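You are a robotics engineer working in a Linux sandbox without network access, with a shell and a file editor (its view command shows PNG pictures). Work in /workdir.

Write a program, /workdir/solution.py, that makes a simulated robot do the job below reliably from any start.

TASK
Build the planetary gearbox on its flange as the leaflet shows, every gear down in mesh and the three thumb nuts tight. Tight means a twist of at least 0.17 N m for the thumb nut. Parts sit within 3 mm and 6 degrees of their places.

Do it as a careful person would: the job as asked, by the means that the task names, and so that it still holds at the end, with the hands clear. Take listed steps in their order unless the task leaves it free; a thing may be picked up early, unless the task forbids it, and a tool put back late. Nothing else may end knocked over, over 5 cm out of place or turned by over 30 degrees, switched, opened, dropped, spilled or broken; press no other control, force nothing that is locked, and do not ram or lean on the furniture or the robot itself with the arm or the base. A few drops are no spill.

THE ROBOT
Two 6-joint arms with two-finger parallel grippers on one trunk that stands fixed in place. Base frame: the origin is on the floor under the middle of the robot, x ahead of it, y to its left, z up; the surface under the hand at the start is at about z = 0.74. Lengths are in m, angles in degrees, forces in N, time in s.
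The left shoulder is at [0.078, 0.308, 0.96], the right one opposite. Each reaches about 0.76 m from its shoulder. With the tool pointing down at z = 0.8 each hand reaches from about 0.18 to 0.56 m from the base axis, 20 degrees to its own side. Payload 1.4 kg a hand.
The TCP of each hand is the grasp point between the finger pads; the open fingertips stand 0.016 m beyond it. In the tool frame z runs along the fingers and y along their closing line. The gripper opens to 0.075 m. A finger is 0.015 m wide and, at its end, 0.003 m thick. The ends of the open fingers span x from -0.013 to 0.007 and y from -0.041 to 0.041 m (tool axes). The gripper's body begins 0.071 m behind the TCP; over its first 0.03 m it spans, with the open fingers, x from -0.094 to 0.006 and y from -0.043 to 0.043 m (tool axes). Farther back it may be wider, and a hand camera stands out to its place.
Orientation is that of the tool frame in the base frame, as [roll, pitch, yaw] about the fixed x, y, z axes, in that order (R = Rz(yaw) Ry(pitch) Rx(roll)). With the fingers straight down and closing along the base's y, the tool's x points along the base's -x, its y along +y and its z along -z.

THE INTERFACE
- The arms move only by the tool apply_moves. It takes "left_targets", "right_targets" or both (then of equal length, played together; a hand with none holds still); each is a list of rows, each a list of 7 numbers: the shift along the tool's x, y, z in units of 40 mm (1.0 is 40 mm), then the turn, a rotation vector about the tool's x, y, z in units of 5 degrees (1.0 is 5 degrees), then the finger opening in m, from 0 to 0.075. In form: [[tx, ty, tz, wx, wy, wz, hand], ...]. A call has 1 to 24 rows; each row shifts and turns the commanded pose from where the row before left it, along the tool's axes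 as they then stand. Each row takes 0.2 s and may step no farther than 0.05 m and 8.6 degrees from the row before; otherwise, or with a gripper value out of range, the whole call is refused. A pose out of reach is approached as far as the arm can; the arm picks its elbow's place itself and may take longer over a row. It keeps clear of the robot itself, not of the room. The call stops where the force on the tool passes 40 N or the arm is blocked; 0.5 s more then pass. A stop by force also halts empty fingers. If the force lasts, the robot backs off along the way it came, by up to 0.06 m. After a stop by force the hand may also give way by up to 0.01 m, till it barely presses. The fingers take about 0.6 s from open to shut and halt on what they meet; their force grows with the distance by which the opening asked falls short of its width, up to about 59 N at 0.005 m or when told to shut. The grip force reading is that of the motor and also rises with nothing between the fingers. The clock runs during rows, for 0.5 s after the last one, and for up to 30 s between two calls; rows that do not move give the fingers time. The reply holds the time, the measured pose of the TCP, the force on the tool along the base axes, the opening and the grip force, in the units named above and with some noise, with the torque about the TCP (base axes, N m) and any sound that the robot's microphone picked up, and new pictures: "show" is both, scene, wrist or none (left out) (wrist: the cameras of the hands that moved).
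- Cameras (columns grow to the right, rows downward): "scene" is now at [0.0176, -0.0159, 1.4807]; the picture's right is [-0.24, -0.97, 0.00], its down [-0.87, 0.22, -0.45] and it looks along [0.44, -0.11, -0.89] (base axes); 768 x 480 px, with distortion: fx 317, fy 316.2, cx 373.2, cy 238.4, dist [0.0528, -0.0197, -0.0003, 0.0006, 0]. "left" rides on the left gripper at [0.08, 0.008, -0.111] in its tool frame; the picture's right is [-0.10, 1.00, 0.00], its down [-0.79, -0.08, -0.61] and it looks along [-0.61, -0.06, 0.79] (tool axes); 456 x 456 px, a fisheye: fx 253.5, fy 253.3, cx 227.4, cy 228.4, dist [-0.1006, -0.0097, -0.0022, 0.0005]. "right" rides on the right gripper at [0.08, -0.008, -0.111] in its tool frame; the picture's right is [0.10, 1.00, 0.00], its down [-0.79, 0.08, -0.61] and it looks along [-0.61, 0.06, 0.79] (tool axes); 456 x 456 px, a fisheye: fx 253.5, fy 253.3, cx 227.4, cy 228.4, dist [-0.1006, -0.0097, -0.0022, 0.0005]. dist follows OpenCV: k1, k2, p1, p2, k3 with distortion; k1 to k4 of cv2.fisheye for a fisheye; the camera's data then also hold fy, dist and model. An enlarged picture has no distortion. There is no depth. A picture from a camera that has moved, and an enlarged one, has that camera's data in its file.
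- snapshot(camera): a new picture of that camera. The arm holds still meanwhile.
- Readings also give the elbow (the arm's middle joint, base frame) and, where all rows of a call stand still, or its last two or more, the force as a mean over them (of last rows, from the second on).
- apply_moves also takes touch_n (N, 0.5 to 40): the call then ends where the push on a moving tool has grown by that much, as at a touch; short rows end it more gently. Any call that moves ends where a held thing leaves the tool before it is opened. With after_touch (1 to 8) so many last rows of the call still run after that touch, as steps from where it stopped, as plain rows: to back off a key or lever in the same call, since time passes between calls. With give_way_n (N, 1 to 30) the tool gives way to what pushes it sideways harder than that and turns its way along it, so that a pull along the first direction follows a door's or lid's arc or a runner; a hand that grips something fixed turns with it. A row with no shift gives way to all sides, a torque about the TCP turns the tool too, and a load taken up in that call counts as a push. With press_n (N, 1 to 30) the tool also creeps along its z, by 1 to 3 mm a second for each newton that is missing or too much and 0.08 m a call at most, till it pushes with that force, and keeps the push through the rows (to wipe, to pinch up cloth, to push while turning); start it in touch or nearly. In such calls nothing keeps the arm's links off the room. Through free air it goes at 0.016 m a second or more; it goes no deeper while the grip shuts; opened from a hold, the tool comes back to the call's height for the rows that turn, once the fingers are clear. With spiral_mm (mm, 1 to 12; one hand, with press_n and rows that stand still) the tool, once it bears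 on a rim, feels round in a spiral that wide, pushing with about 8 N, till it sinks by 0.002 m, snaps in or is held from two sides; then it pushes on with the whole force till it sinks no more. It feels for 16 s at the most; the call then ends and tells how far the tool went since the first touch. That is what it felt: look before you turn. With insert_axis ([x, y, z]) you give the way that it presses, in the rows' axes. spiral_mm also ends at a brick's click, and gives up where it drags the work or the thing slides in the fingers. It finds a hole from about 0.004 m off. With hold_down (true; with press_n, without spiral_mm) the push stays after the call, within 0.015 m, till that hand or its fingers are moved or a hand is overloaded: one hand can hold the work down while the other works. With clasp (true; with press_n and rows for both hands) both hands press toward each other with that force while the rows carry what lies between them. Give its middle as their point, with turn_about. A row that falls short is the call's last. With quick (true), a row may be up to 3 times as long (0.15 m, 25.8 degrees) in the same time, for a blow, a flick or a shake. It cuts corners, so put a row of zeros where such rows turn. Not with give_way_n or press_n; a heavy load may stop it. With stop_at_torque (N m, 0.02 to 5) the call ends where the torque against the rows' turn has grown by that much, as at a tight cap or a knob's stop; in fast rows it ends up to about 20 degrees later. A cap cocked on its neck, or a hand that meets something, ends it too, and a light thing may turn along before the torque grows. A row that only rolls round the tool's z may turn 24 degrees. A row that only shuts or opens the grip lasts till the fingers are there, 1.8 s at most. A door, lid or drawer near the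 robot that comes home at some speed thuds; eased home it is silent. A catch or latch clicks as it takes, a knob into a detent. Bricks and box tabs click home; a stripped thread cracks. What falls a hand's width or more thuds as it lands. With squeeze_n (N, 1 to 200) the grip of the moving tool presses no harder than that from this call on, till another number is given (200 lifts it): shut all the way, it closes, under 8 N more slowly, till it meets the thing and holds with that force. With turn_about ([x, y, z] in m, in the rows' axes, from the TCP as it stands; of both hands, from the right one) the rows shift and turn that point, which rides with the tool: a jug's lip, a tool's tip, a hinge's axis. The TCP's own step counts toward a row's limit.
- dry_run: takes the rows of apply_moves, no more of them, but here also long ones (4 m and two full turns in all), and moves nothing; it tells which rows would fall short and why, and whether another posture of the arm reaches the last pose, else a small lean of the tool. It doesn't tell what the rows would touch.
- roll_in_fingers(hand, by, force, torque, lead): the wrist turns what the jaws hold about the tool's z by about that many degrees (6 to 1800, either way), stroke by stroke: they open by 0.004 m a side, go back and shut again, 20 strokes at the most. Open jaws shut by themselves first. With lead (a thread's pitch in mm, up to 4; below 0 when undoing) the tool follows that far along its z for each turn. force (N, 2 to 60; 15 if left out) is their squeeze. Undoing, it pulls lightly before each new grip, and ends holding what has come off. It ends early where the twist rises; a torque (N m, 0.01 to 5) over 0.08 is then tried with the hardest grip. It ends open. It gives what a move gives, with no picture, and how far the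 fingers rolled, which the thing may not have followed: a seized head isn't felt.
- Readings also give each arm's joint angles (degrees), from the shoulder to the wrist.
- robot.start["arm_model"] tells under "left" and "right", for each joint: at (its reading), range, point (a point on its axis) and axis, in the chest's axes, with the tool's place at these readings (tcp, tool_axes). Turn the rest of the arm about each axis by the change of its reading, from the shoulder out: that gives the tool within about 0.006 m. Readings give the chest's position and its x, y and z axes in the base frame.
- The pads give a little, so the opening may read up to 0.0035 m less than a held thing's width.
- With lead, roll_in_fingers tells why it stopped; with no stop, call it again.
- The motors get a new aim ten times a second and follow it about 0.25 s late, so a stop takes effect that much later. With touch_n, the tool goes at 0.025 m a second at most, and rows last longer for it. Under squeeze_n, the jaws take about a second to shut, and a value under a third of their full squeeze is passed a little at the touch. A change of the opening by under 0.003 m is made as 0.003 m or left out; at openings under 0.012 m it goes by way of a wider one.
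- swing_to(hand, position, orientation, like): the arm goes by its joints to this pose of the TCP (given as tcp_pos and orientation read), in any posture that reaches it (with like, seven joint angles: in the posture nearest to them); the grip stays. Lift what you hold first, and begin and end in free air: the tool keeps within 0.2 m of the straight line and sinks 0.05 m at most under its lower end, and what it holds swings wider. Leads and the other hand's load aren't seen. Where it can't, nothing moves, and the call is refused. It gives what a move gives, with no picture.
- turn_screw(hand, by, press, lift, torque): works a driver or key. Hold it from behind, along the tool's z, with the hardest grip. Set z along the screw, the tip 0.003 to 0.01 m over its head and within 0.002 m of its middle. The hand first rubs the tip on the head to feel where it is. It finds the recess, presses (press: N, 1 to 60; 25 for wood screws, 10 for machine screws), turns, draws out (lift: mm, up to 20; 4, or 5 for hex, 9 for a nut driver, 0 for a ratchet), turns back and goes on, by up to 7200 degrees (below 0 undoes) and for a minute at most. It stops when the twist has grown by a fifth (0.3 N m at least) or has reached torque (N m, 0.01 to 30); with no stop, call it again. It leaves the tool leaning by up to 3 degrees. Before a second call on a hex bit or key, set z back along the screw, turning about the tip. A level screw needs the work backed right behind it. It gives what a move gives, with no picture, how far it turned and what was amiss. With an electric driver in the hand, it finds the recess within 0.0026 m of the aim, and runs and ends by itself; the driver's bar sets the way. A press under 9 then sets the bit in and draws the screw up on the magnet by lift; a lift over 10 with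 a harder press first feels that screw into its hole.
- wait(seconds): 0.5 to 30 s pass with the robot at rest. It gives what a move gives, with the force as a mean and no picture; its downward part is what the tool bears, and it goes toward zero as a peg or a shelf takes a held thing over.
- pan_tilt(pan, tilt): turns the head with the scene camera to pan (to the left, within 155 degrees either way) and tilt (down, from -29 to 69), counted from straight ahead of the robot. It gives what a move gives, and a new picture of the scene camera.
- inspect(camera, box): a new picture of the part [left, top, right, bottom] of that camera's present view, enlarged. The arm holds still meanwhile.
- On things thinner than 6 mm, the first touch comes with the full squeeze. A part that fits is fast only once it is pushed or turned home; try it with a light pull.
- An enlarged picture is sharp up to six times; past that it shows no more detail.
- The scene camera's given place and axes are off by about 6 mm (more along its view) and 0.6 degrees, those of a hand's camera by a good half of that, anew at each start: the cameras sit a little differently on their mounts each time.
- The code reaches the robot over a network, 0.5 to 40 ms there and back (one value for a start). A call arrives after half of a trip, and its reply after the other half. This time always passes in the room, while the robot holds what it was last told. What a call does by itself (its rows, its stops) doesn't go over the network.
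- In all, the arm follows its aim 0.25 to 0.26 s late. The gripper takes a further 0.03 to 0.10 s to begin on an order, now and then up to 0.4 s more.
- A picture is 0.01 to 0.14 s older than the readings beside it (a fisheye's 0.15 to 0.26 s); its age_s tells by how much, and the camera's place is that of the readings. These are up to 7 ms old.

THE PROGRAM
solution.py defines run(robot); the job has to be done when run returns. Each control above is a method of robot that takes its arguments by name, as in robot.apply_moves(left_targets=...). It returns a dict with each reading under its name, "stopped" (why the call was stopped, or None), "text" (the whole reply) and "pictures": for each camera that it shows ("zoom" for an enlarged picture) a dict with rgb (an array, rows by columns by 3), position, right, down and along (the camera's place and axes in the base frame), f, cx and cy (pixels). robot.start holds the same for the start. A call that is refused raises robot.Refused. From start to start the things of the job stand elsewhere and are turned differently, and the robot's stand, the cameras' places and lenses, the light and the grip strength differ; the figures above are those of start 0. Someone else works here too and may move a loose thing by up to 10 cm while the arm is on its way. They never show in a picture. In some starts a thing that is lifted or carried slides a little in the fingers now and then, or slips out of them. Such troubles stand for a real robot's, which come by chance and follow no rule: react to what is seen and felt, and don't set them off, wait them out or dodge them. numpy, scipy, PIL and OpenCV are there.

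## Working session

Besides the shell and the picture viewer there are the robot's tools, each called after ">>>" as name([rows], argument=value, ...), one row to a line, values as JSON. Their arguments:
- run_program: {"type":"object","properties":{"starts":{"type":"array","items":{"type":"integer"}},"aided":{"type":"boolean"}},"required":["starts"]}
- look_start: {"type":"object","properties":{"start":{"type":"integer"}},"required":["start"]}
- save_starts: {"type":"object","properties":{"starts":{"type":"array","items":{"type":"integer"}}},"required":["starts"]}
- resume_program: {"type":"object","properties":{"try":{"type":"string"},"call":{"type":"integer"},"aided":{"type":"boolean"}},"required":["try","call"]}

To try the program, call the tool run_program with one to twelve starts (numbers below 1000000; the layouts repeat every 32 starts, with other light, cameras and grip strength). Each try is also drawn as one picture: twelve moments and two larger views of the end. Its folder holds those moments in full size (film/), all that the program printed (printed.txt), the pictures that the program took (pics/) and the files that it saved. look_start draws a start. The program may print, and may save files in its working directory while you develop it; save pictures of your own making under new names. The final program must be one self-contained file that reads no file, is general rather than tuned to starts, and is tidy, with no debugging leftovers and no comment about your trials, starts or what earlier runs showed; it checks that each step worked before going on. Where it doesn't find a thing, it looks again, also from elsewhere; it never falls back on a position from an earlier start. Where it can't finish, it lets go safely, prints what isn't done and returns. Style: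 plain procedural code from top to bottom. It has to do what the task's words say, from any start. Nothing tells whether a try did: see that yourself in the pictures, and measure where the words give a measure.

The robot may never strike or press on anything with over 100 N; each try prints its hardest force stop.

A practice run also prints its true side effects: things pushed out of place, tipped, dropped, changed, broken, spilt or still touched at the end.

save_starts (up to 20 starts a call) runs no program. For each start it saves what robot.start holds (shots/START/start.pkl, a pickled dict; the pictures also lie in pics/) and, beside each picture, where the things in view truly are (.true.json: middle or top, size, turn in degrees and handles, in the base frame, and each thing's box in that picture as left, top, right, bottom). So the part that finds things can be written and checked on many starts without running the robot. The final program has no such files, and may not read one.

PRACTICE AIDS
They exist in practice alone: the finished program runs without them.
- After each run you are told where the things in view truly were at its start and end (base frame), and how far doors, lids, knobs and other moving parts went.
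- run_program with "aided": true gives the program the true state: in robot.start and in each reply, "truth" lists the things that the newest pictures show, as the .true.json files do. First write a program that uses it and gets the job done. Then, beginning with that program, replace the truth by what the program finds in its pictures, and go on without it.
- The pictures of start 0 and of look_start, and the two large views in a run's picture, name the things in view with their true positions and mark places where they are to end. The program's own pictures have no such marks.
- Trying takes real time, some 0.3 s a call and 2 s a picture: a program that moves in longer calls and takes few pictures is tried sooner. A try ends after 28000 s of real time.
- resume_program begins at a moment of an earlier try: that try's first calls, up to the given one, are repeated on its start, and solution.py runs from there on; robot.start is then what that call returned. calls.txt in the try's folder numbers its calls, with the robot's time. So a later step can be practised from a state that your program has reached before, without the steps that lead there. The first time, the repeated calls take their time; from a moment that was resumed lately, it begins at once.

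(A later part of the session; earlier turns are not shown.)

```bash
cd /workdir; cat src/55_survey.py
```

```text
# ---------------------------------------------------------------- surveying the table with the head's camera

CELL = 2.0
GRID = np.stack(np.meshgrid(np.arange(120, 1000, CELL), np.arange(-860, 860, CELL), [TABLE], indexing="ij"), -1)[:, :, 0]
# For each kind: its colour, and the inner radius, outer radius and height of the patch that shows this colour from above.
PATCH = {"flange": ("grey", 0, 60, 14), "cover": ("dull", 0, 45, 10), "ring": ("dull", 34, 47, 18), "blue": ("blue", 0, 26, 25),
         "orange": ("warm", 0, 29, 21), "red": ("red", 0, 12, 11), "planet": ("grey", 0, 13, 12), "bush": ("warm", 0, 19, 13),
         "nut": ("warm", 0, 12, 9), "holder": ("warm", 0, 28, 12)}
# The tilt at which a carrier rests when it has tipped over.
TIPPED = {"blue": 44.0, "orange": 44.0}
scene = {"lift": 0.0, "edges": None, "bare": None, "spots": {}, "empty": []}


def from_above(view):
    """The log of a picture's colours laid out on the table's plane, and how far inside the picture each cell is."""
    pixels = project(view, GRID)
    size = np.array(view["image"].shape[1::-1])
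    return np.log(sample(view["image"], pixels) + 4), np.minimum(pixels, size - 1 - pixels).min(-1)


def hue_of(colours):
    return colours[..., [0, 2]] - colours[..., 1:2]


def find_table(view):
    """The table's edges, as lines with outward normals."""
    colours, inside = from_above(view)
    colours = cv2.GaussianBlur(colours, (0, 0), 1.5)
    usual = np.median(colours[(np.abs(GRID[..., 0] - 480) < 120) & (np.abs(GRID[..., 1]) < 400) & (inside > 0)], axis=0)
    wood = (norm(hue_of(colours - usual)) < 0.11) & (colours[..., 1] > usual[1] - 0.5) & (inside > 0)
    _, labels, stats, _ = cv2.connectedComponentsWithStats(cv2.morphologyEx(wood.astype(np.uint8), cv2.MORPH_OPEN, np.ones((9, 9))))
    scene["bare"] = labels == 1 + stats[1:, cv2.CC_STAT_AREA].argmax()
    scene["edges"] = ConvexHull(GRID[scene["bare"]][:, :2]).equations


def room_to_edge(p):
    return -(p[..., :2] @ scene["edges"][:, :2].T + scene["edges"][:, 2]).max(-1)


def colour_maps(views):
    """For each colour, how much each cell of the table looks like it, taken from the view that shows the cell best."""
    best, tints = np.zeros(GRID.shape[:2]), np.zeros(GRID.shape, np.float32)
    top = room_to_edge(GRID[::4, ::4]).repeat(4, 0).repeat(4, 1)[:GRID.shape[0], :GRID.shape[1]] > 3
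    for rank, view in enumerate(views):
        colours, inside = from_above(view)
        valid = top & (inside > 0)
        if (valid & scene["bare"]).sum() < 500:
            continue
        wood = (valid & (norm(hue_of(colours) - np.median(hue_of(colours[valid & scene["bare"]]), axis=0)) < 0.09)).astype(np.float32)
        tint = colours - cv2.blur(colours * wood[..., None], (61, 61)) / (cv2.blur(wood, (61, 61))[..., None] + 1e-4)
        merit = np.where(valid, inside + 1 if rank else 0.5, 0)
        tints[merit > best], best = tint[merit > best], np.maximum(best, merit)
    (red, blue), light = np.moveaxis(hue_of(tints), -1, 0), tints[..., 1]
    ramp = lambda x, low, high: np.clip((x - low) / (high - low), 0, 1)
    grey = ramp(blue - red, 0.14, 0.24) * ramp(blue, 0.06, 0.12) * ramp(blue - red, 0.85, 0.65)
    maps = {"grey": grey, "dull": grey * ramp(light, 0.35, 0.2), "blue": ramp(blue - red, 0.65, 0.85),
            "red": ramp(red, 0.3, 0.45) * ramp(light, -0.3, -0.5)}
    maps["warm"] = np.maximum.reduce([ramp(-blue, 0.06, 0.16), ramp(light, 0.05, 0.15), ramp(-light, 0.3, 0.5)]) * (1 - np.maximum.reduce(list(maps.values())))
    return maps


def spots_for(kind, maps, eye):
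    """The likeliest places of a kind's middle, best first."""
    colour, inner, outer, height = PATCH[kind]
    reach = int(outer / CELL) + 5
    radii = np.hypot(*np.mgrid[-reach:reach + 1, -reach:reach + 1]) * CELL
    patch, round_it = (radii >= inner) & (radii <= outer), ((radii > outer + 3) & (radii <= outer + 9)) | (radii < inner - 8)
    score = cv2.filter2D(maps[colour], -1, (patch / patch.sum() - 0.7 * round_it / round_it.sum()).astype(np.float32))
    spots = []
    while score.max() > 0.13 and len(spots) < COUNT[kind] + 14:
        p = GRID[np.unravel_index(score.argmax(), score.shape)]
        score[norm(GRID[..., :2] - p[:2]) < outer + 8] = 0
        spots.append(p + (eye - p) * height / (eye[2] - TABLE) * [1, 1, 0])
    return spots


def resting_pose(kind, p, R):
    """A part turned by R, with its middle over p and its lowest point on the table."""
    middle = R @ UP * HEIGHT[kind] / 2
    return frame((p[0] - middle[0], p[1] - middle[1], TABLE - (SHAPES[kind]["skin"] @ R.T)[:, 2].min()), R)


def lying_poses(kind, p, tilts, step):
    """A part at p with its axis tipped by each of the tilts, every way and turned every way, about step degrees apart."""
    return [resting_pose(kind, p, turn((0, 0, way)) @ turn((0, tilt, 0)) @ turn((0, 0, spin))) for tilt in np.array(tilts) * DEG
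            for way in np.linspace(0, 2 * np.pi, max(1, round(360 / step * np.sin(tilt))), endpoint=False)
            for spin in np.arange(0, PERIOD.get(kind, 1), 30 if kind in ("blue", "orange") and tilt % np.pi else 15) * DEG]


def best_view(views, p):
    """The enlarged view that has p most in its middle, or else the whole one."""
    inside = [min(*pixel, *(view["image"].shape[1::-1] - pixel)) for view in views[1:] for pixel in [project(view, p)]]
    return views[1 + int(np.argmax(inside))] if max(inside) > 25 else views[0]


def fit_from_head(views, group, poses, radius, tilting=0.6 * DEG, height=2.5):
    view, step = best_view(views, poses[0][:3, 3] + 15 * UP), 2.0
    others = [(SHAPES[thing["kind"]], thing["T"]) for thing in things if norm(thing["T"][:2, 3] - poses[0][:2, 3]) < 130
              and thing["where"] == "table" and thing["kind"] != group[0][0]["kind"]]
    spread = [radius, radius, height, tilting, tilting, 10 * DEG]
    T, support, _ = search([view], group, poses, disc_of_shifts(radius, step), step, spread, others, tries=2)
    if height > 5:
        T, support = max((T, support), refine([view], group, T, T, [30, 30, 30, 2 * DEG, 2 * DEG, 10 * DEG], others, 3)[:2], key=lambda fit: fit[1])
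    trace_fit(view, group, T, others, support)  #DBG
    return T, support


def level(T):
    return upright(T[0, 3], T[1, 3], TABLE, yaw_of(T))


def on_leaflet(p):
    return any(x > 0 and abs(y) < 210 + 0.45 * x for leaflet in the("leaflet") for x, y, _ in [apply(inverse(leaflet["T"]), p)])


def taken(kind, p):
    """Whether a known thing stands where a part of this kind would have to be at p."""
    return on_leaflet(p) or any(norm((middle_of(thing) - p)[:2]) < 0.7 * (SIZE[thing["kind"]] + SIZE[kind])
                                for thing in things if thing["where"] == "table" and thing["kind"] != "leaflet")


def missing(kind):
    return COUNT[kind] - len(the(kind))


def find_flange(views, spots):
    """Looks for the flange, with what is built on it, first where it was."""
    known = the("flange")
    group = group_of(known[0]) if known else [(SHAPES["flange"], np.eye(4))]
    starts = [spun(thing["T"], 6 * DEG, 3 * DEG) for thing in known] + [spun(frame(p), (180 if stack() else 60) * DEG, 4 * DEG) for p in spots if p[0] < 740][:6]
    for poses in starts:
        T, support = fit_from_head(views, group, poses, 14, height=2.5 if known else 12)
        if support > 0.57:
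            if not known:
                scene["lift"] += TABLE - T[2, 3]
            move_thing((known or [add_thing("flange", level(T))])[0], level(T))
            return True
    return False


def find_leaflet(view):
    behind = shifted(frame(the("flange")[0]["T"][:3, 3]), [150, 0, 0])
    T, support, _ = search([view], [(SHAPES["leaflet"], np.eye(4))], spun(behind, 20 * DEG, 1.5 * DEG), disc_of_shifts(140, 6), 6,
                           [20, 20, 3, DEG, DEG, 5 * DEG])
    trace_fit(view, [(SHAPES["leaflet"], np.eye(4))], T, [], support)  #DBG
    add_thing("leaflet", level(T) if support > 0.35 else shifted(behind, [-40, 0, 0]))


def find_parts(views, kind, spots):
    group, turning = [(SHAPES[kind], np.eye(4))], PERIOD.get(kind, 0) / 2 * DEG
    least = 0.46 if kind == "planet" else 0.62
    built = [(SHAPES[thing["kind"]], thing["T"]) for thing in the("flange") + stack()]
    spots = scene["spots"][kind] = [p for p in spots if seen(views[0], p[None] + 9 * UP, built)[0]]
    for tilt in [0, TIPPED[kind]] if kind in TIPPED else [0]:
        fits = []
        for p in spots:
            if taken(kind, p) or sum(support > least + 0.15 for _, support in fits) >= missing(kind):
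                continue
            if tilt == 0:
                T, support = fit_from_head(views, group, spun(frame(p), turning, 2.5 / SIZE[kind]), 22 if kind == "holder" else 11)
                fits.append((level(T), support))
            else:
                fits.append(fit_from_head(views, group, lying_poses(kind, p, [tilt], 10), 13, 4 * DEG))
        trace("survey", kind, tilt, np.array([support for _, support in fits]))  #DBG
        fits = [(T, support - 0.12 * sum(other == kind and norm((T[:3, 3] - p)[:2]) < 15 for other, p in scene["empty"])) for T, support in fits]
        for T, support in sorted(fits, key=lambda fit: -fit[1]):
            if support > least and missing(kind) and not taken(kind, T[:3, 3]):
                add_thing(kind, T)


def head_view(picture):
    view = make_view(picture)
    return dict(view, pose=shifted(view["pose"], scene["lift"] * UP))


def survey_views(robot, pan, tilt):
    """The whole picture of the table, then enlarged ones that together cover the part within reach."""
    reply = robot.pan_tilt(pan=pan, tilt=tilt)
    trace_picture("scene", reply)  #DBG
    views = [head_view(reply["pictures"]["scene"])]
    views[0]["number"] = CUR["pic"]  #DBG
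    if scene["edges"] is None:
        find_table(views[0])
    front = GRID[room_to_edge(GRID[:, GRID.shape[1] // 2]).clip(None, 0).argmax(), 0, 0]
    for ahead, sides in ((115, (-400, 0, 400)), (365, (-420, 0, 420))):
        for side in sides:
            reply = robot.inspect(camera="scene", box=zoom_box(views[0], np.array([front + ahead, side, TABLE]), 155, 40))
            trace_picture("scene", reply)  #DBG
            views.append(head_view(reply["pictures"]["zoom"]))
            views[-1]["number"] = CUR["pic"]  #DBG
    return views


def read_survey(views):
    """Finds the flange and the things that are missing. Returns whether the flange was seen."""
    maps, eye = colour_maps(views), views[0]["pose"][:3, 3]
    if not find_flange(views, spots_for("flange", maps, eye)):
        return False
    if missing("leaflet"):
        for view in views:
            view["pose"] = shifted(view["given"], scene["lift"] * UP)
        find_table(views[0])
        find_leaflet(views[0])
        maps = colour_maps(views)
    for kind in list(PATCH)[1:]:
        if missing(kind):
            find_parts(views, kind, spots_for(kind, maps, eye))
    return True
```

```bash
cd /workdir; cat src/60_plan.py
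```

```text
# ---------------------------------------------------------------- keeping clear, and choosing grips and places

PAD = np.array([-0.5, 0.0, 16.0])
# The gripper's body, its camera and the wrist, as boxes in the tool's frame with some room round them.
HAND_BOXES = np.array([[(-100, -50, -101), (12, 50, -66)], [(8, -38, -160), (112, 38, -88)], [(-100, -55, -300), (15, 55, -101)]], float)
# For each kind: how far from its axis it is gripped, how high the fingertips are for building it in and for moving it, its width there.
GRIP = {"flange": (49, 27, 27, 5), "bush": (0, 11, 7, 38), "blue": (0, 19, 19, 58), "orange": (0, 17, 13, 58),
        "ring": (39.3, 15.5, 13, 9.5), "planet": (0, 10, 4, 26.3), "red": (0, 26, 26, 9.8), "cover": (0, 16.5, 16.5, 26),
        "nut": (0, 4.5, 3, 23.6)}
BUILDING_LEANS = (0, 8, 16)
MOVING_LEANS = (0, 10, 20, 28, 36, 43, 50)
# How far from upright a part may be let go and still come to stand.
LEEWAY = {"blue": 5, "orange": 12}
work = {"spot": None, "setbacks": 0, "unsure": True, "lost": []}
dice = np.random.default_rng(0)


def corners_of(boxes):
    return np.array([(x, y, z) for low, high in boxes for x in (low[0], high[0]) for y in (low[1], high[1]) for z in (low[2], high[2])])


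def obstacles(p=None, skip=None):
    near = [apply(thing["T"], SHAPES[thing["kind"]]["skin"]) for thing in things if thing["where"] != "hand" and thing is not skip]
    points = np.vstack(near + [np.zeros((1, 3))])
    return points if p is None else points[norm(points[:, :2] - p[:2]) < np.clip(130 + 2 * (points[:, 2] - p[2]), 130, 350)]


def load_boxes(arm):
    if not arm["held"]:
        return np.zeros((0, 2, 3))
    points = apply(arm["hold"], SHAPES[arm["held"]["kind"]]["skin"])
    return np.array([[points.min(0), points.max(0)]])


def lowest(T, width, load=()):
    """How high above the table the lowest point of the hand and its load is."""
    fingers = [(x, side * width / 2, z) for z, back, front, _, _ in FINGER for x in (back, front) for side in (1, -1)]
    return apply(T, np.vstack([fingers, corners_of([*HAND_BOXES, *load])]))[:, 2].min() - TABLE


def clearance(T, width, points, load=()):
    """How far the hand at T, opened to width, stays from the points."""
    if len(points) == 0:
        return 99.0
    P = apply(inverse(T), points)
    back, front, inner, outer = (np.interp(-P[:, 2], -FINGER[:, 0], FINGER[:, k]) for k in (1, 2, 3, 4))
    across = np.abs(P[:, 1]) - width / 2
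    gaps = np.stack([np.maximum(0.72 * (back - P[:, 0]), P[:, 0] - front), np.maximum(inner - across, across - outer),
                     np.maximum(P[:, 2] - 16, -70 - P[:, 2])], 1)
    return min(norm(gap.clip(0)).min() for gap in [gaps] + [np.maximum(low - P, P - high) for low, high in [*HAND_BOXES, *load]])


def route(arm, T, height, pull, climb):
    """Joint angles to T by way of poses that high above the table and that far drawn in, or None. It climbs to T from that far off."""
    here, stations = tool_now(arm), [arm["now"]]
    way = difference(T, here) * [1, 1, 0, 1, 1, 1]
    ahead = [nudged(here, way * (1 - climb / norm(way[:2])))] if 0 < climb < norm(way[:2]) else []
    for U in [here, *ahead, T] if height else ():
        lift = max(0, height - lowest(U, arm["grip"], load_boxes(arm))) * UP
        for inward in sorted(range(0, 400, 20), key=lambda inward: abs(inward - pull - 5)):
            q = reachable(arm, shifted(U, lift - polar(np.clip(distance_from(arm, U[:3, 3]) - 280, 0, inward), bearing(arm, U[:3, 3]))))
            if q is not None:
                stations.append(q)
                break
    stations.append(reachable(arm, T))
    if stations[-1] is None:
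        return None
    return [q for a, b in zip(stations, stations[1:]) if np.abs(a - b).max() > 0.2 * DEG or b is stations[-1] for q in joint_path(arm, a, b)]


def travel(arm, T, grip=None, alone=True):
    """Takes the hand to T by the lowest way that keeps clear of everything, with the other arm parked."""
    for other in arms.values():
        if alone and other is not arm:
            park(other)
    regain_aim(arm)
    points, load = obstacles(), load_boxes(arm)
    width = arm["width"] if grip is None else grip
    room_at = lambda U: min(clearance(U, width, points, load), lowest(U, width, load))
    wanted, best = min(14, room_at(tool_now(arm)) - 2, room_at(T) - 2), (-99, None)
    low_ways = [(height, 0, climb) for height in (50, 70) for climb in (140, 190, 240)] if arm["held"] and lowest(T, width, load) > 90 else []
    for height, pull, climb in low_ways + [(0, 0, 0), (75, 0, 0), (135, 0, 0), (135, 80, 0), (160, 200, 0)]:
        path = route(arm, T, height, pull, climb)
        if path is None:
            raise RuntimeError("a pose is out of reach")
        poses = [true_pose(arm, (a + b) / 2) for a, b in zip(path, path[1:])] + [true_pose(arm, q) for q in path]
        away = np.array([min(norm(U[:3, 3] - T[:3, 3]), norm(U[:3, 3] - tool_now(arm)[:3, 3])) for U in poses])
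        spare = (np.array([room_at(U) - 3 * (not clear_of_trunk(U)) for U in poses]) - np.minimum(wanted + 0.3 * away, 20)).min()
        best = max(best, (spare, path), key=lambda option: option[0])
        if spare >= 0:
            break
    trace("   travel", arm["hand"], height, pull, climb, "spare", float(best[0]), "rows", len(best[1]), T[:3, 3])  #DBG
    arm["parked"] = False
    stopped = drive(arm, best[1], grip)
    if stopped and (stopped != FELL_SHORT or norm((tool_now(arm) - T)[:3, 3]) > 20):
        raise RuntimeError("the arm was stopped on its way")
    relax(arm)


def park(arm):
    """Swings an arm out to its side, away from the other one and out of the head's view."""
    if not arm["parked"]:
        if not things:
            drive(arm, joint_path(arm, arm["now"], reachable(arm, tool_pose(out_from(arm, 230, bearing(arm, tool_now(arm)[:3, 3]), 990), heading_of(tool_now(arm))))))
        travel(arm, tool_pose(out_from(arm, 240, arm["side"] * 65 * DEG, 960), arm["side"] * 65 * DEG), alone=False)
        arm["parked"] = True


def grips(kind, leans, building):
    """The tool's poses in a part's frame at which it can be gripped, each with its lean."""
    radius, height = GRIP[kind][0], GRIP[kind][1 if building else 2]
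    for heading in (np.arange(15, 360, 30) if kind == "planet" else np.arange(5, 360, 10)) * DEG:
        ways = THIRDS if kind == "flange" else (heading + 90 * DEG, heading - 90 * DEG) if radius else (0,)
        for way in ways:
            for lean in np.array(leans) * DEG:
                yield tool_pose(polar(radius, way, height + 7 * abs(np.sin(lean))), heading, lean) @ frame(-PAD), lean


def all_grips(kind):
    """As grips, from all sides, for a part that does not stand. A planet can also be taken by its ends."""
    radius, middle, behind = GRIP[kind][0], np.mean(GRIP[kind][1:3]) + 4.5, frame((-2.5, 0, -12))
    for heading in (np.arange(15, 360, 30) if kind == "planet" else np.arange(5, 360, 10)) * DEG:
        for way in (heading + 90 * DEG, heading - 90 * DEG) if radius else (0,):
            for lean in np.arange(-170, 181, 10) * DEG:
                for height in middle + np.array([0, -3, 3] + [-6, 7, 12] * (kind == "red")):
                    yield tool_pose(polar(radius, way, height), heading, lean) @ behind
        for side in (1, -1) if kind == "planet" else ():
            yield upright(z=WAIST[kind], yaw=heading) @ frame(R=turn((side * 90 * DEG, 0, 0))) @ behind


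def room_round(thing):
    return 6 if thing["where"] != "work" else 3.5 if tilt_of(thing["T"]) < 15 * DEG else 2.5


def width_at(kind, G):
    return HEIGHT[kind] if abs(G[2, 1]) > 0.9 else GRIP[kind][3]


def opening_for(kind, room, G=np.eye(4)):
    return min(OPEN, max(14, width_at(kind, G) + 2 * room))


def pose_cost(arm, T, width, points, known, brush=0):
    """How awkward a pose of the hand is; infinite where it is plainly out of reach, or would touch something before the last brush mm."""
    wrist = apply(T, [-44, 0, -240])
    way = bearing(arm, wrist)
    stretch, twist = norm(wrist - out_from(arm, 20, way, arm["points"][1][2])), abs(wrap(heading_of(T) - way))
    if stretch > 520 or twist > 108 * DEG or distance_from(arm, T[:3, 3]) < 230:
        return np.inf
    key = (T[:3] * [200, 200, 200, 1]).round().tobytes()
    if key not in known:
        known[key] = clearance(shifted(T, (3.5 + brush) * UP), width, points) if lowest(T, width) > 1 else 0
    if known[key] < (0.8 if brush else 2.5):
        return np.inf
    return (max(0, stretch - 450) / 40) ** 2 + (twist / (70 * DEG)) ** 2 + (max(0, 9 - known[key]) / 3) ** 2


def can_work_at(arm, T, lift, slack=4):
    """Whether the arm reaches T and the pose lift above it, even if they turn out to lie slack farther off."""
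    out = polar(slack, bearing(arm, T[:3, 3]))
    return all(reachable(arm, shifted(T, d), 4 * DEG) is not None for d in (out + lift * UP, out - 4 * UP, -out))


def whim():
    """A random extra cost, so that after repeated setbacks another way is tried."""
    return 8 * dice.random() * (work["setbacks"] > 1)


def plan_transfer(thing, seats, leans, building, hands=HANDS, lift=30):
    """The best arm, grip and seat for taking a thing to one of the seats, given as (cost, pose), or None."""
    kind, options, known = thing["kind"], [], {}
    here = obstacles(thing["T"][:3, 3])
    there = {S[:3, 3].round().tobytes(): S[:3, 3] for _, S in seats}
    there = {key: obstacles(p, thing) for key, p in there.items()}
    for hand in hands:
        arm = arms[hand]
        for G, lean in grips(kind, leans, building):
            cost = pose_cost(arm, thing["T"] @ G, opening_for(kind, room_round(thing)), here, known) + (lean / ((14 if building else 30) * DEG)) ** 2
            if cost < np.inf:
                options.append((cost + 0.5 * arm["parked"] + whim(), hand, G))
    plans = []
    for cost, hand, G in sorted(options, key=lambda option: option[0]):
        if plans and cost + min(extra for extra, _ in seats) > plans[0][0]:
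            break
        arm, ends = arms[hand], []
        if not can_work_at(arm, thing["T"] @ G, 30):
            continue
        for extra, S in seats:
            if not plans or cost + extra < plans[0][0]:
                ends.append((cost + extra + pose_cost(arm, S @ G, opening_for(kind, 3.5), there[S[:3, 3].round().tobytes()], known), S))
        for total, S in sorted(ends, key=lambda end: end[0])[:6]:
            if total < (plans[0][0] if plans else np.inf) and can_work_at(arm, S @ G, lift, 8 if building else 4):
                plans = [(total, arm, G, S)]
    return plans[0][1:] if plans else None


def plan_righting(thing, hands, brush):
    """As plan_transfer, for standing a part up at a free place, or else for laying it there with its top toward the arm."""
    kind, options, known = thing["kind"], [], {}
    here, leeway, lying = obstacles(thing["T"][:3, 3]), LEEWAY.get(kind, 22) * DEG, 90 * DEG
    if kind in TIPPED and tilt_of(thing["T"]) < 140 * DEG:
        lying = TIPPED[kind] * DEG
    for G in all_grips(kind):
        T, width = thing["T"] @ G, opening_for(kind, room_round(thing), G)
        for hand in hands if T[2, 2] < -0.5 and abs(T[2, 1]) < 0.65 else ():
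            cost = pose_cost(arms[hand], T, width, here, known, brush) + (T[2, 1] / 0.2) ** 2 + (T[2, 0] / 0.5) ** 2 + whim()
            for lean in np.arange(-40, 41, 10) * DEG if cost < np.inf else ():
                left = tilt_of(tool_pose(UP, 0, lean) @ inverse(G))
                extra = 2 * (left / leeway) ** 2 if left < leeway else 14 + abs(left - lying) / (2 * DEG)
                if extra < 22:
                    options.append((cost + extra + (lean / (30 * DEG)) ** 2, hand, G, lean, left < leeway))
    places, best = [(cost, p, obstacles(p, thing)) for cost, p in free_places(thing)[:30]], (np.inf, None)
    for cost, hand, G, lean, stands in sorted(options, key=lambda option: option[0]):
        arm = arms[hand]
        if cost + 1 > best[0]:
            break
        for extra, p, there in places if can_work_at(arm, thing["T"] @ G, 12, 2) else ():
            for twist in np.arange(-90, 91, 30) * DEG if cost + extra < best[0] else ():
                S = resting_pose(kind, p, (tool_pose(p, bearing(arm, p) + twist, lean) @ inverse(G))[:3, :3])
                astray = 0 if stands else abs(wrap(np.arctan2(S[1, 2], S[0, 2]) - bearing(arm, p) - np.pi))
                total = cost + extra + astray / (30 * DEG) + pose_cost(arm, S @ G, opening_for(kind, 6), there, known)
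                if total < best[0] and can_work_at(arm, S @ G, 30):
                    best = (total, (arm, G, S))
    return best[1]


def distance_to_way(P, a, b):
    """How far the points P lie, seen from above, from the line between a and b."""
    P, a, way = P[..., :2], a[:2], (b - a)[:2]
    return norm(P - a - np.clip((P - a) @ way / max(way @ way, 1e-9), 0, 1)[..., None] * way)


def in_the_way(P):
    """For each loose thing, whether it would hinder bringing the flange to each of the points P and building there."""
    start = the("flange")[0]["T"][:3, 3]
    loose = [thing for thing in things if thing["where"] == "table" and thing["kind"] not in ("flange", "leaflet")]
    middles, sizes = np.array([middle_of(thing) for thing in loose]).reshape(-1, 3), np.array([SIZE[thing["kind"]] for thing in loose])
    return loose, np.array([distance_to_way(middles, start, p) < sizes + (78 if norm(p - start) > 1 else 0) for p in P])


def choose_work_spot():
    """A place for the flange where an upright hand reaches all of it, with few parts to move out of its way."""
    start = the("flange")[0]["T"][:3, 3]
    P = np.vstack([start, GRID[:200:5, 305:560:5].reshape(-1, 3)])
    near, far = np.sort([distance_from(arm, P) for arm in arms.values()], axis=0)
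    P, near, far = (x[(room_to_edge(P) > 85) & (P[:, 0] > 335) & (near > 300) & (near < 395)] for x in (P, near, far))
    loose, hinders = in_the_way(P)
    effort = np.array([1.0 if thing["kind"] in GRIP else 1e3 for thing in loose])
    cost = ((near - 355).clip(0) / 22) ** 2 + ((far - 420).clip(0) / 50) ** 2 + hinders @ effort + norm(P - start) / 150
    return P[cost.argmin()]


def free_places(thing):
    """Free places on the table for a thing, as (cost, point), the cheaper the better it can be built in from there."""
    P, size = GRID[:270:7, 130:730:7].reshape(-1, 3), SIZE[thing["kind"]]
    room = np.minimum(room_to_edge(P) + 8, distance_to_way(P, the("flange")[0]["T"][:3, 3], work["spot"]) - 72) - size
    for other in things:
        if other["kind"] == "leaflet":
            x, y, _ = apply(inverse(other["T"]), P).T
            room = np.minimum(room, np.maximum(-x, np.abs(y) - 210) - 30 - size)
        elif other is not thing and other["where"] == "table":
            room = np.minimum(room, norm(P[:, :2] - middle_of(other)[:2]) - SIZE[other["kind"]] - size)
    cost = np.min([((distance_from(arm, P) - 420).clip(0) / 22) ** 2 + ((300 - distance_from(arm, P)).clip(0) / 15) ** 2 for arm in builders(thing)], axis=0)
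    cost = cost + ((40 - room).clip(0) / 10) ** 2 + norm(P - thing["T"][:3, 3]) / 300
    places = []
    for k in np.argsort(np.where(room > 16, cost, np.inf))[:(room > 16).sum()]:
        if all(norm(P[k] - p) > 45 for _, p in places) and len(places) < 60:
            places.append((cost[k], P[k]))
    return places


def builders(thing):
    """The arms that are near enough to the work spot to build a thing in."""
    nearest, other = sorted(arms.values(), key=lambda arm: distance_from(arm, work["spot"]))
    fit = distance_from(other, work["spot"]) < 465 and thing.get("moves", 0) < 1
    return [nearest, other] if fit else [nearest]
```

```bash
cd /workdir; cat src/70_handle.py
```

```text
# ---------------------------------------------------------------- taking, moving and putting down

def allowed(across, height, tilt, yaw):
    return np.array([across, across, height, tilt * DEG, tilt * DEG, yaw * DEG])


def set_grip(arm, opening):
    """Moves the fingers and waits till they are still."""
    relax(arm, 5, opening)
    for _ in range(3):
        if abs(arm["width"] - opening) < 1.5 or (opening == 0 and arm["squeeze"] > 25):
            break
        relax(arm, 3)


def rise(arm, height):
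    for share in (1, 0.7, 0.4, 0.2):
        if go_straight(arm, shifted(tool_now(arm), share * height * UP), 9):
            break
    relax(arm)


def forget(thing):
    """Notes that a part has to be looked for anew, first round where it was last."""
    for arm in arms.values():
        if arm["held"] is thing:
            thing["T"], arm["held"] = true_pose(arm, arm["a moment ago"]) @ arm["hold"], None
    if thing["kind"] != "flange":
        things[:] = [other for other in things if other is not thing]
        work["lost"].append(thing)
        scene["empty"] += [(thing["kind"], thing["T"][:3, 3])] * (thing["where"] == "table")


def lose(thing, why):
    forget(thing)
    raise RuntimeError(f"the {thing['kind']} {why}")


def stands(thing):
    return thing["where"] == "table" and tilt_of(thing["T"]) < DEG


def turned_over(kind, T):
    return T @ frame(2 * WAIST[kind] * UP, np.diag([1, -1, -1]))


def fit_closely(view, kind, T, radius, bodies):
    """Fits a part that lies about at T, trying it with either face up, turned about its axis and tipped a little."""
    group, loose, waist, fits = [(SHAPES[kind], np.eye(4))], allowed(8, 5, 10, 10), frame(WAIST[kind] * UP), []
    for U, handicap in ((T, 0), (turned_over(kind, T), 0.02))[:1 if kind == "planet" else 2]:
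        poses = spun(U, PERIOD.get(kind, 0) / 2 * DEG, min(7.5 * DEG, 3.5 / SIZE[kind]))
        U = search([view], group, poses, disc_of_shifts(radius, 2), 2, loose, bodies, 4)[0]
        for tip in [np.zeros(3)] + [polar(12 * DEG, way) for way in np.arange(4) * 90 * DEG]:
            V = U @ waist @ frame(R=turn(tip)) @ inverse(waist)
            V, support, _ = refine([view], group, V, V, loose, bodies, 2.5)
            fits.append(((support - handicap - 0.35) * len(visible_edges(view, group, V, bodies)[0]) ** 0.5, V))
    U = max(fits, key=lambda fit: fit[0])[1]
    U, support, _ = refine([view], group, U, U, loose, bodies)
    return (turned_over(kind, U) if kind == "planet" and U[2, 2] < -0.1 else U), support


def find_loose(arm, thing):
    """Measures a thing that is not held, whether it stands on the table or not. Returns its pose as the hand sees it."""
    if stands(thing):
        view = locate(arm, thing, 8 if arm["landmark"] is thing else 14) or locate(arm, thing, 35)
        if view is None:
            lose(thing, "is not where it was")
        if thing["kind"] == "ring":
            faces = (view["seen at"], turned_over("ring", view["seen at"]))
            up, down = (refine([view], group_of(thing), U, U, allowed(3, 3, 2, 5), neighbours(thing))[1] for U in faces)
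            trace("FACE", up, down)  #DBG
            if down > up + 0.04:
                thing["T"] = turned_over("ring", thing["T"])
                raise RuntimeError("a ring lies upside down")
        return level(view["seen at"]) @ frame((view["seen at"][2, 3] - TABLE) * UP)
    view = look(arm, middle_of(thing), max(SIZE[thing["kind"]], HEIGHT[thing["kind"]] * 0.6) + 14)
    T, support = fit_closely(view, thing["kind"], thing["T"], 12, neighbours(thing))
    period = PERIOD.get(thing["kind"], 0.01) * DEG
    T = T @ upright(yaw=round(yaw_of(inverse(T) @ thing["T"]) / period) * period)
    trace("find", thing["kind"], support, difference(T, thing["T"]) / SC, "tilt", tilt_of(T) / DEG)  #DBG
    trace_fit(view, group_of(thing), T, neighbours(thing), support, "find")  #DBG
    if support < LEAST_SUPPORT:
        lose(thing, "is not where it was")
    thing["T"] = T
    return T


def above(arm, T, thing, gap):
    """The pose T raised till the fingertips are gap higher than a thing's top, or as far as the arm can."""
    top = apply(thing["T"], SHAPES[thing["kind"]]["skin"])[:, 2].max()
    lift = top + gap - apply(T, PAD)[2]
    for inward in range(0, 100, 10):
        U = shifted(T, lift * UP - polar(inward, bearing(arm, T[:3, 3])))
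        if reachable(arm, U) is not None:
            return U
    raise RuntimeError(f"the {thing['kind']} is out of reach")


def close_on(arm, thing, G):
    """Brings the open fingers round a thing at the grip G and shuts them."""
    kind = thing["kind"]
    roomy = clearance(thing["T"] @ G, opening_for(kind, 8, G), obstacles(thing["T"][:3, 3])) > 5
    opening = opening_for(kind, 8 if roomy else min(5, room_round(thing)), G)
    travel(arm, above(arm, thing["T"] @ G, thing, 12), opening)
    tilt = tilt_of(thing["T"])
    seen_at = find_loose(arm, thing)
    if abs(tilt_of(seen_at) - tilt) > 20 * DEG:
        raise RuntimeError(f"the {kind} lies otherwise than it seemed")
    T = seen_at @ G
    if norm((T - tool_now(arm))[:2, 3]) > 2.5:
        go_straight(arm, above(arm, T, thing, 7), 8)
    if not go_straight(arm, T, 6):
        raise RuntimeError(f"the hand could not get down to the {kind}")
    relax(arm)
    if tool_now(arm)[2, 3] - T[2, 3] < 8:
        settle(arm, T, PAD, allowed(1.8, 1.1, 1.2, 3))
    if tool_now(arm)[2, 3] - T[2, 3] > 4:
        raise RuntimeError(f"the fingers landed on something by the {kind}")
    set_grip(arm, 0)
    trace("grip", kind, "width", arm["width"], "squeeze", arm["squeeze"], difference(tool_now(arm), T) / SC)  #DBG
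    if abs(arm["width"] - width_at(kind, G)) > 4:
        set_grip(arm, max(opening, min(OPEN, arm["width"] + 6)))
        raise RuntimeError(f"the fingers did not close on the {kind}")
    return seen_at


def take(arm, thing, G):
    seen_at = close_on(arm, thing, G)
    # The pads draw the part to the middle between them and set it parallel to them.
    off = inverse(tool_now(arm)) @ seen_at @ G
    arm["hold"] = frame((off[0, 3], 0, off[2, 3]), turn((0, turn_vector(off[:3, :3])[1], 0))) @ inverse(G)
    height = max(30, STUD_TOP + 8 - apply(seen_at, SHAPES[thing["kind"]]["skin"])[:, 2].min() + TABLE) if thing["where"] == "work" else 30
    arm["held"], arm["landmark"], thing["where"] = thing, None, "hand"
    rise(arm, height)
    check_hold(arm)


def check_grip(arm):
    if arm["width"] < EMPTY:
        lose(arm["held"], "slipped out of the fingers")


def check_hold(arm):
    """Measures how the held part sits in the fingers. Returns whether it could be made out."""
    check_grip(arm)
    thing, tool = arm["held"], tool_now(arm)
    kind = thing["kind"]
    thing["T"] = before = tool @ arm["hold"]
    view = look(arm, middle_of(thing), max(SIZE[kind], HEIGHT[kind] * 0.6) + 6)
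    view = dict(view, blockers=view["blockers"][:1])
    others = neighbours(thing)
    T, support, _ = search([view], group_of(thing), spun(before, 2 * DEG, 2 * DEG), disc_of_shifts(2.5, 0.8), 0.8, allowed(2, 2, 2, 4), others, tries=2)
    if support < LEAST_SUPPORT + 0.15:
        pivot = tool @ frame(PAD - 5 * UP)
        poses = [U for a in np.arange(-20, 21, 5) * DEG for U in spun(pivot @ frame(R=turn((0, a, 0))) @ inverse(pivot) @ before, 10 * DEG * (kind in PERIOD), 5 * DEG)]
        wide = search([view], group_of(thing), poses, disc_of_shifts(8, 1.6, (-6, -3, 0, 3)), 1.6, allowed(4, 3, 4, 5), others, tries=4)
        T, support = wide[:2] if wide[1] > support + 0.03 else (T, support)
    if kind not in PERIOD:
        T = T @ upright(yaw=yaw_of(inverse(T) @ before))
    trace("hold", kind, "sup", support, "change", difference(T, before) / SC, "tilt", tilt_of(T) / DEG)  #DBG
    trace_fit(view, group_of(thing), T, others, support, "hold")  #DBG
    if support > LEAST_SUPPORT - 0.1:
        thing["T"], arm["hold"] = T, inverse(tool) @ T
    return support > LEAST_SUPPORT - 0.1


def lower(arm, T, stride, swing=None, entry=np.inf):
    """Lowers the hand toward T stride by stride, pressing lightly where it is held up. Returns how far above T it ends.

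    With swing it also wiggles the held part there, round in a circle and so far about its axis; less so at the entry's height."""
    stuck = 0
    while True:
        check_grip(arm)
        left = tool_now(arm)[2, 3] - T[2, 3]
        if left < 0.5 or (left < 2.3 and stuck) or stuck >= (2 if swing is None else 3 if left > entry - 2 else 5):
            return left
        goal = shifted(T, max(left - (min(5 + stuck, 7) if stuck else stride), -3.5) * UP)
        path = straight_path(arm, shifted(T, left * UP), goal, arm["now"], 4)
        if path and stuck > 1:
            for a in np.arange(10) * 45 * DEG:
                d = np.r_[polar(1.0, a), 0, 0, swing * np.sin(a)] * stuck * (a < 400 * DEG)
                q = joints_for(arm, nudged(goal @ arm["hold"], d) @ inverse(arm["hold"]), path[-1])
                path += [] if q is None else [q, q]
        if path is None or drive(arm, path, free=False):
            raise RuntimeError("the hand was stopped on its way down")
        gained = left - (tool_now(arm)[2, 3] - T[2, 3])
        stuck = stuck + 1 if gained < 0.45 * min(stride, left + 1, 5) else 0
        trace("   lower", "left", float(left - gained), "stuck", stuck, difference(tool_now(arm) @ arm["hold"], T @ arm["hold"])[[0, 1, 3, 4, 5]] / SC[[0, 1, 3, 4, 5]], "F", arm["force"])  #DBG


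def let_go(arm, where, room):
    thing = arm["held"]
    thing["T"], thing["where"], arm["held"] = tool_now(arm) @ arm["hold"], where, None
    set_grip(arm, opening_for(thing["kind"], room))
    return thing


def put_down(arm, S):
    kind = arm["held"]["kind"]
    travel(arm, shifted(S @ inverse(arm["hold"]), 22 * UP))
    known = check_hold(arm)
    T = S @ inverse(arm["hold"])
    if reachable(arm, T) is None or lowest(T, arm["width"]) < 0.5:
        T = shifted(tool_now(arm), -min(lowest(tool_now(arm), arm["width"]) - 1, apply(arm["held"]["T"], SHAPES[kind]["skin"])[:, 2].min() - TABLE) * UP)
    go_straight(arm, shifted(T, (9 if known else 18) * UP), 6)
    lower(arm, shifted(T, -10 * UP), 6)
    relax(arm)
    thing = let_go(arm, "table", 6)
    thing["T"] = level(S) if tilt_of(S) < LEEWAY.get(kind, 22) * DEG else S
    rise(arm, HEIGHT[kind] - GRIP[kind][2] + 20)
    find_loose(arm, thing)


def set_aside(arm):
    """Puts what the hand holds down at a free place, upright if the hand can lean that far."""
    thing = arm["held"]
    check_hold(arm)
    G = inverse(arm["hold"])
    lean = np.arctan2(-G[2, 0], -G[2, 2])
    for share in (1, 0.5, 0):
        for _, p in free_places(thing):
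            points = obstacles(p)
            for twist in np.array([0, 30, -30, 60, -60, 90, -90]) * DEG:
                S = resting_pose(thing["kind"], p, (tool_pose(p, bearing(arm, p) + twist, share * lean) @ arm["hold"])[:3, :3])
                T = shifted(S @ G, np.clip(2 - lowest(S @ G, OPEN), 0, 5) * UP)
                if pose_cost(arm, T, opening_for(thing["kind"], 6), points, {}) < 10 and can_work_at(arm, T, 30):
                    return put_down(arm, S)
    raise RuntimeError(f"no free place was found for the {thing['kind']}")


def look_first(arm, thing, G):
    travel(arm, above(arm, thing["T"] @ G, thing, 35), OPEN)
    find_loose(arm, thing)


def shift_thing(thing):
    """Moves a thing to a free place from which it can better be built in."""
    def plan(hands):
        seats = [(cost, upright(*p, yaw + yaw_of(thing["T"]))) for cost, p in free_places(thing) for yaw in np.arange(0, 360, 30) * DEG]
        found = tilt_of(thing["T"]) < 15 * DEG and plan_transfer(thing, seats, MOVING_LEANS, False, hands)
        for brush in (0, 1, 5, 9):
            found = found or plan_righting(thing, hands, brush)
        if found is None:
            raise RuntimeError(f"no way was found to move the {thing['kind']}")
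        return found
    arm, G, _ = plan(HANDS)
    look_first(arm, thing, G)
    arm, G, S = plan([arm["hand"]])
    trace("SHIFT", thing["kind"], arm["hand"], thing["T"][:2, 3], "to", S[:2, 3], "lean", tilt_of(G @ frame(R=POINTING_DOWN)) / DEG, "tilt", tilt_of(thing["T"]) / DEG, "to", tilt_of(S) / DEG)  #DBG
    take(arm, thing, G)
    put_down(arm, S)
    thing["moves"] = thing.get("moves", 0) + 1


def draw_flange():
    """Draws the flange over the table to the work spot by its foremost stud."""
    flange, options, known = the("flange")[0], [], {}
    way, points = (work["spot"] - flange["T"][:3, 3]), obstacles(flange["T"][:3, 3])
    for arm in arms.values():
        for G, lean in grips("flange", MOVING_LEANS, False):
            G = shifted(G, STAGE_HEIGHT * len(the("ring", "stack")) * UP + HEIGHT["cover"] / 2 * len(the("cover", "stack")) * UP)
            T = flange["T"] @ G
            ahead = unit(way[:2]) @ unit((apply(T, PAD) - flange["T"][:3, 3])[:2])
            cost = pose_cost(arm, T, opening_for("flange", 8), points, known) + 6 * (1 - ahead) + (lean / (30 * DEG)) ** 2 + whim()
            options.append((cost + 2 * (1 - abs(np.cos(heading_of(T) - np.arctan2(way[1], way[0])))), arm["hand"], G))
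    for cost, hand, G in sorted(options, key=lambda option: option[0]):
        arm = arms[hand]
        if cost == np.inf:
            raise RuntimeError("the flange is out of reach")
        if can_work_at(arm, flange["T"] @ G, 90) and reachable(arm, shifted(flange["T"] @ G, unit(way) * min(norm(way), 90))) is not None:
            break
    trace("DRAW", hand, flange["T"][:2, 3], "to", work["spot"][:2], "lean", tilt_of(G @ frame(R=POINTING_DOWN)) / DEG)  #DBG
    close_on(arm, flange, G)
    held_at = tool_now(arm)
    for _ in range(int(norm(way) / 30) + 3):
        way, begin = work["spot"] - flange["T"][:3, 3], tool_now(arm)
        stud = apply(begin, PAD) - flange["T"][:3, 3]
        if norm(way) < 22 or abs(way[:2] @ unit(stud[:2])) < 6:
            break
        goal = frame(np.r_[begin[:2, 3] + (unit(way) * min(norm(way), 40))[:2], held_at[2, 3]], held_at[:3, :3])
        arrived = pull_to(arm, goal)
        move_thing(flange, shifted(flange["T"], (tool_now(arm) - begin)[:3, 3] * [1, 1, 0]))
        fit_drawn_flange(arm, flange)
        if not arrived:
            break
    relax(arm, 4)
    regain_aim(arm)
    set_grip(arm, opening_for("flange", 8))
    rise(arm, STUD_TOP - GRIP["flange"][1] + 15)
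    set_landmark(arm, flange, 8, 10 * DEG)
    find_loose(arm, flange)


def pull_to(arm, T):
    """Moves toward T against a load, letting the aim run ahead of the joints by as much as it takes. Returns whether it got there."""
    most, distances = np.array([5, 6, 8, 20, 20, 10]) * DEG, [np.inf] * 10
    for _ in range(18):
        left = difference(T, tool_now(arm))
        distances.append(norm(left[:2]))
        if distances[-1] < 4:
            return True
        if distances[-11] - distances[-1] < 2:
            break
        left[:2] *= min(1, 9 / norm(left[:2]))
        q = joints_for(arm, nudged(tool_now(arm), left), arm["now"])
        if q is None:
            break
        aim = arm["now"] + (arm["aim"] + q - 2 * arm["now"]).clip(-most, most)
        if not clear_of_trunk(shifted(read_pose(arm, aim), [10, 0, 0])):
            break
        if send(arm, [(aim + arm["aim"]) / 2, aim, aim]):
            raise RuntimeError("the flange would not slide")
        trace("   pull", difference(T, tool_now(arm)) / SC, "lead", (arm["aim"] - arm["now"]) / DEG)  #DBG
    return False


def fit_drawn_flange(arm, flange):
    view = look(arm, middle_of(flange), 90)
    T, support, _ = search([view], group_of(flange), spun(flange["T"], 30 * DEG, 3.5 * DEG), disc_of_shifts(28, 3.5), 3.5, allowed(20, 4, 3, 20))
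    trace("drawn", support, T[:3, 3], "tilt", tilt_of(T) / DEG)  #DBG
    trace_fit(view, group_of(flange), T, [], support)  #DBG
    if support > 0.45:
        move_thing(flange, level(T))
```

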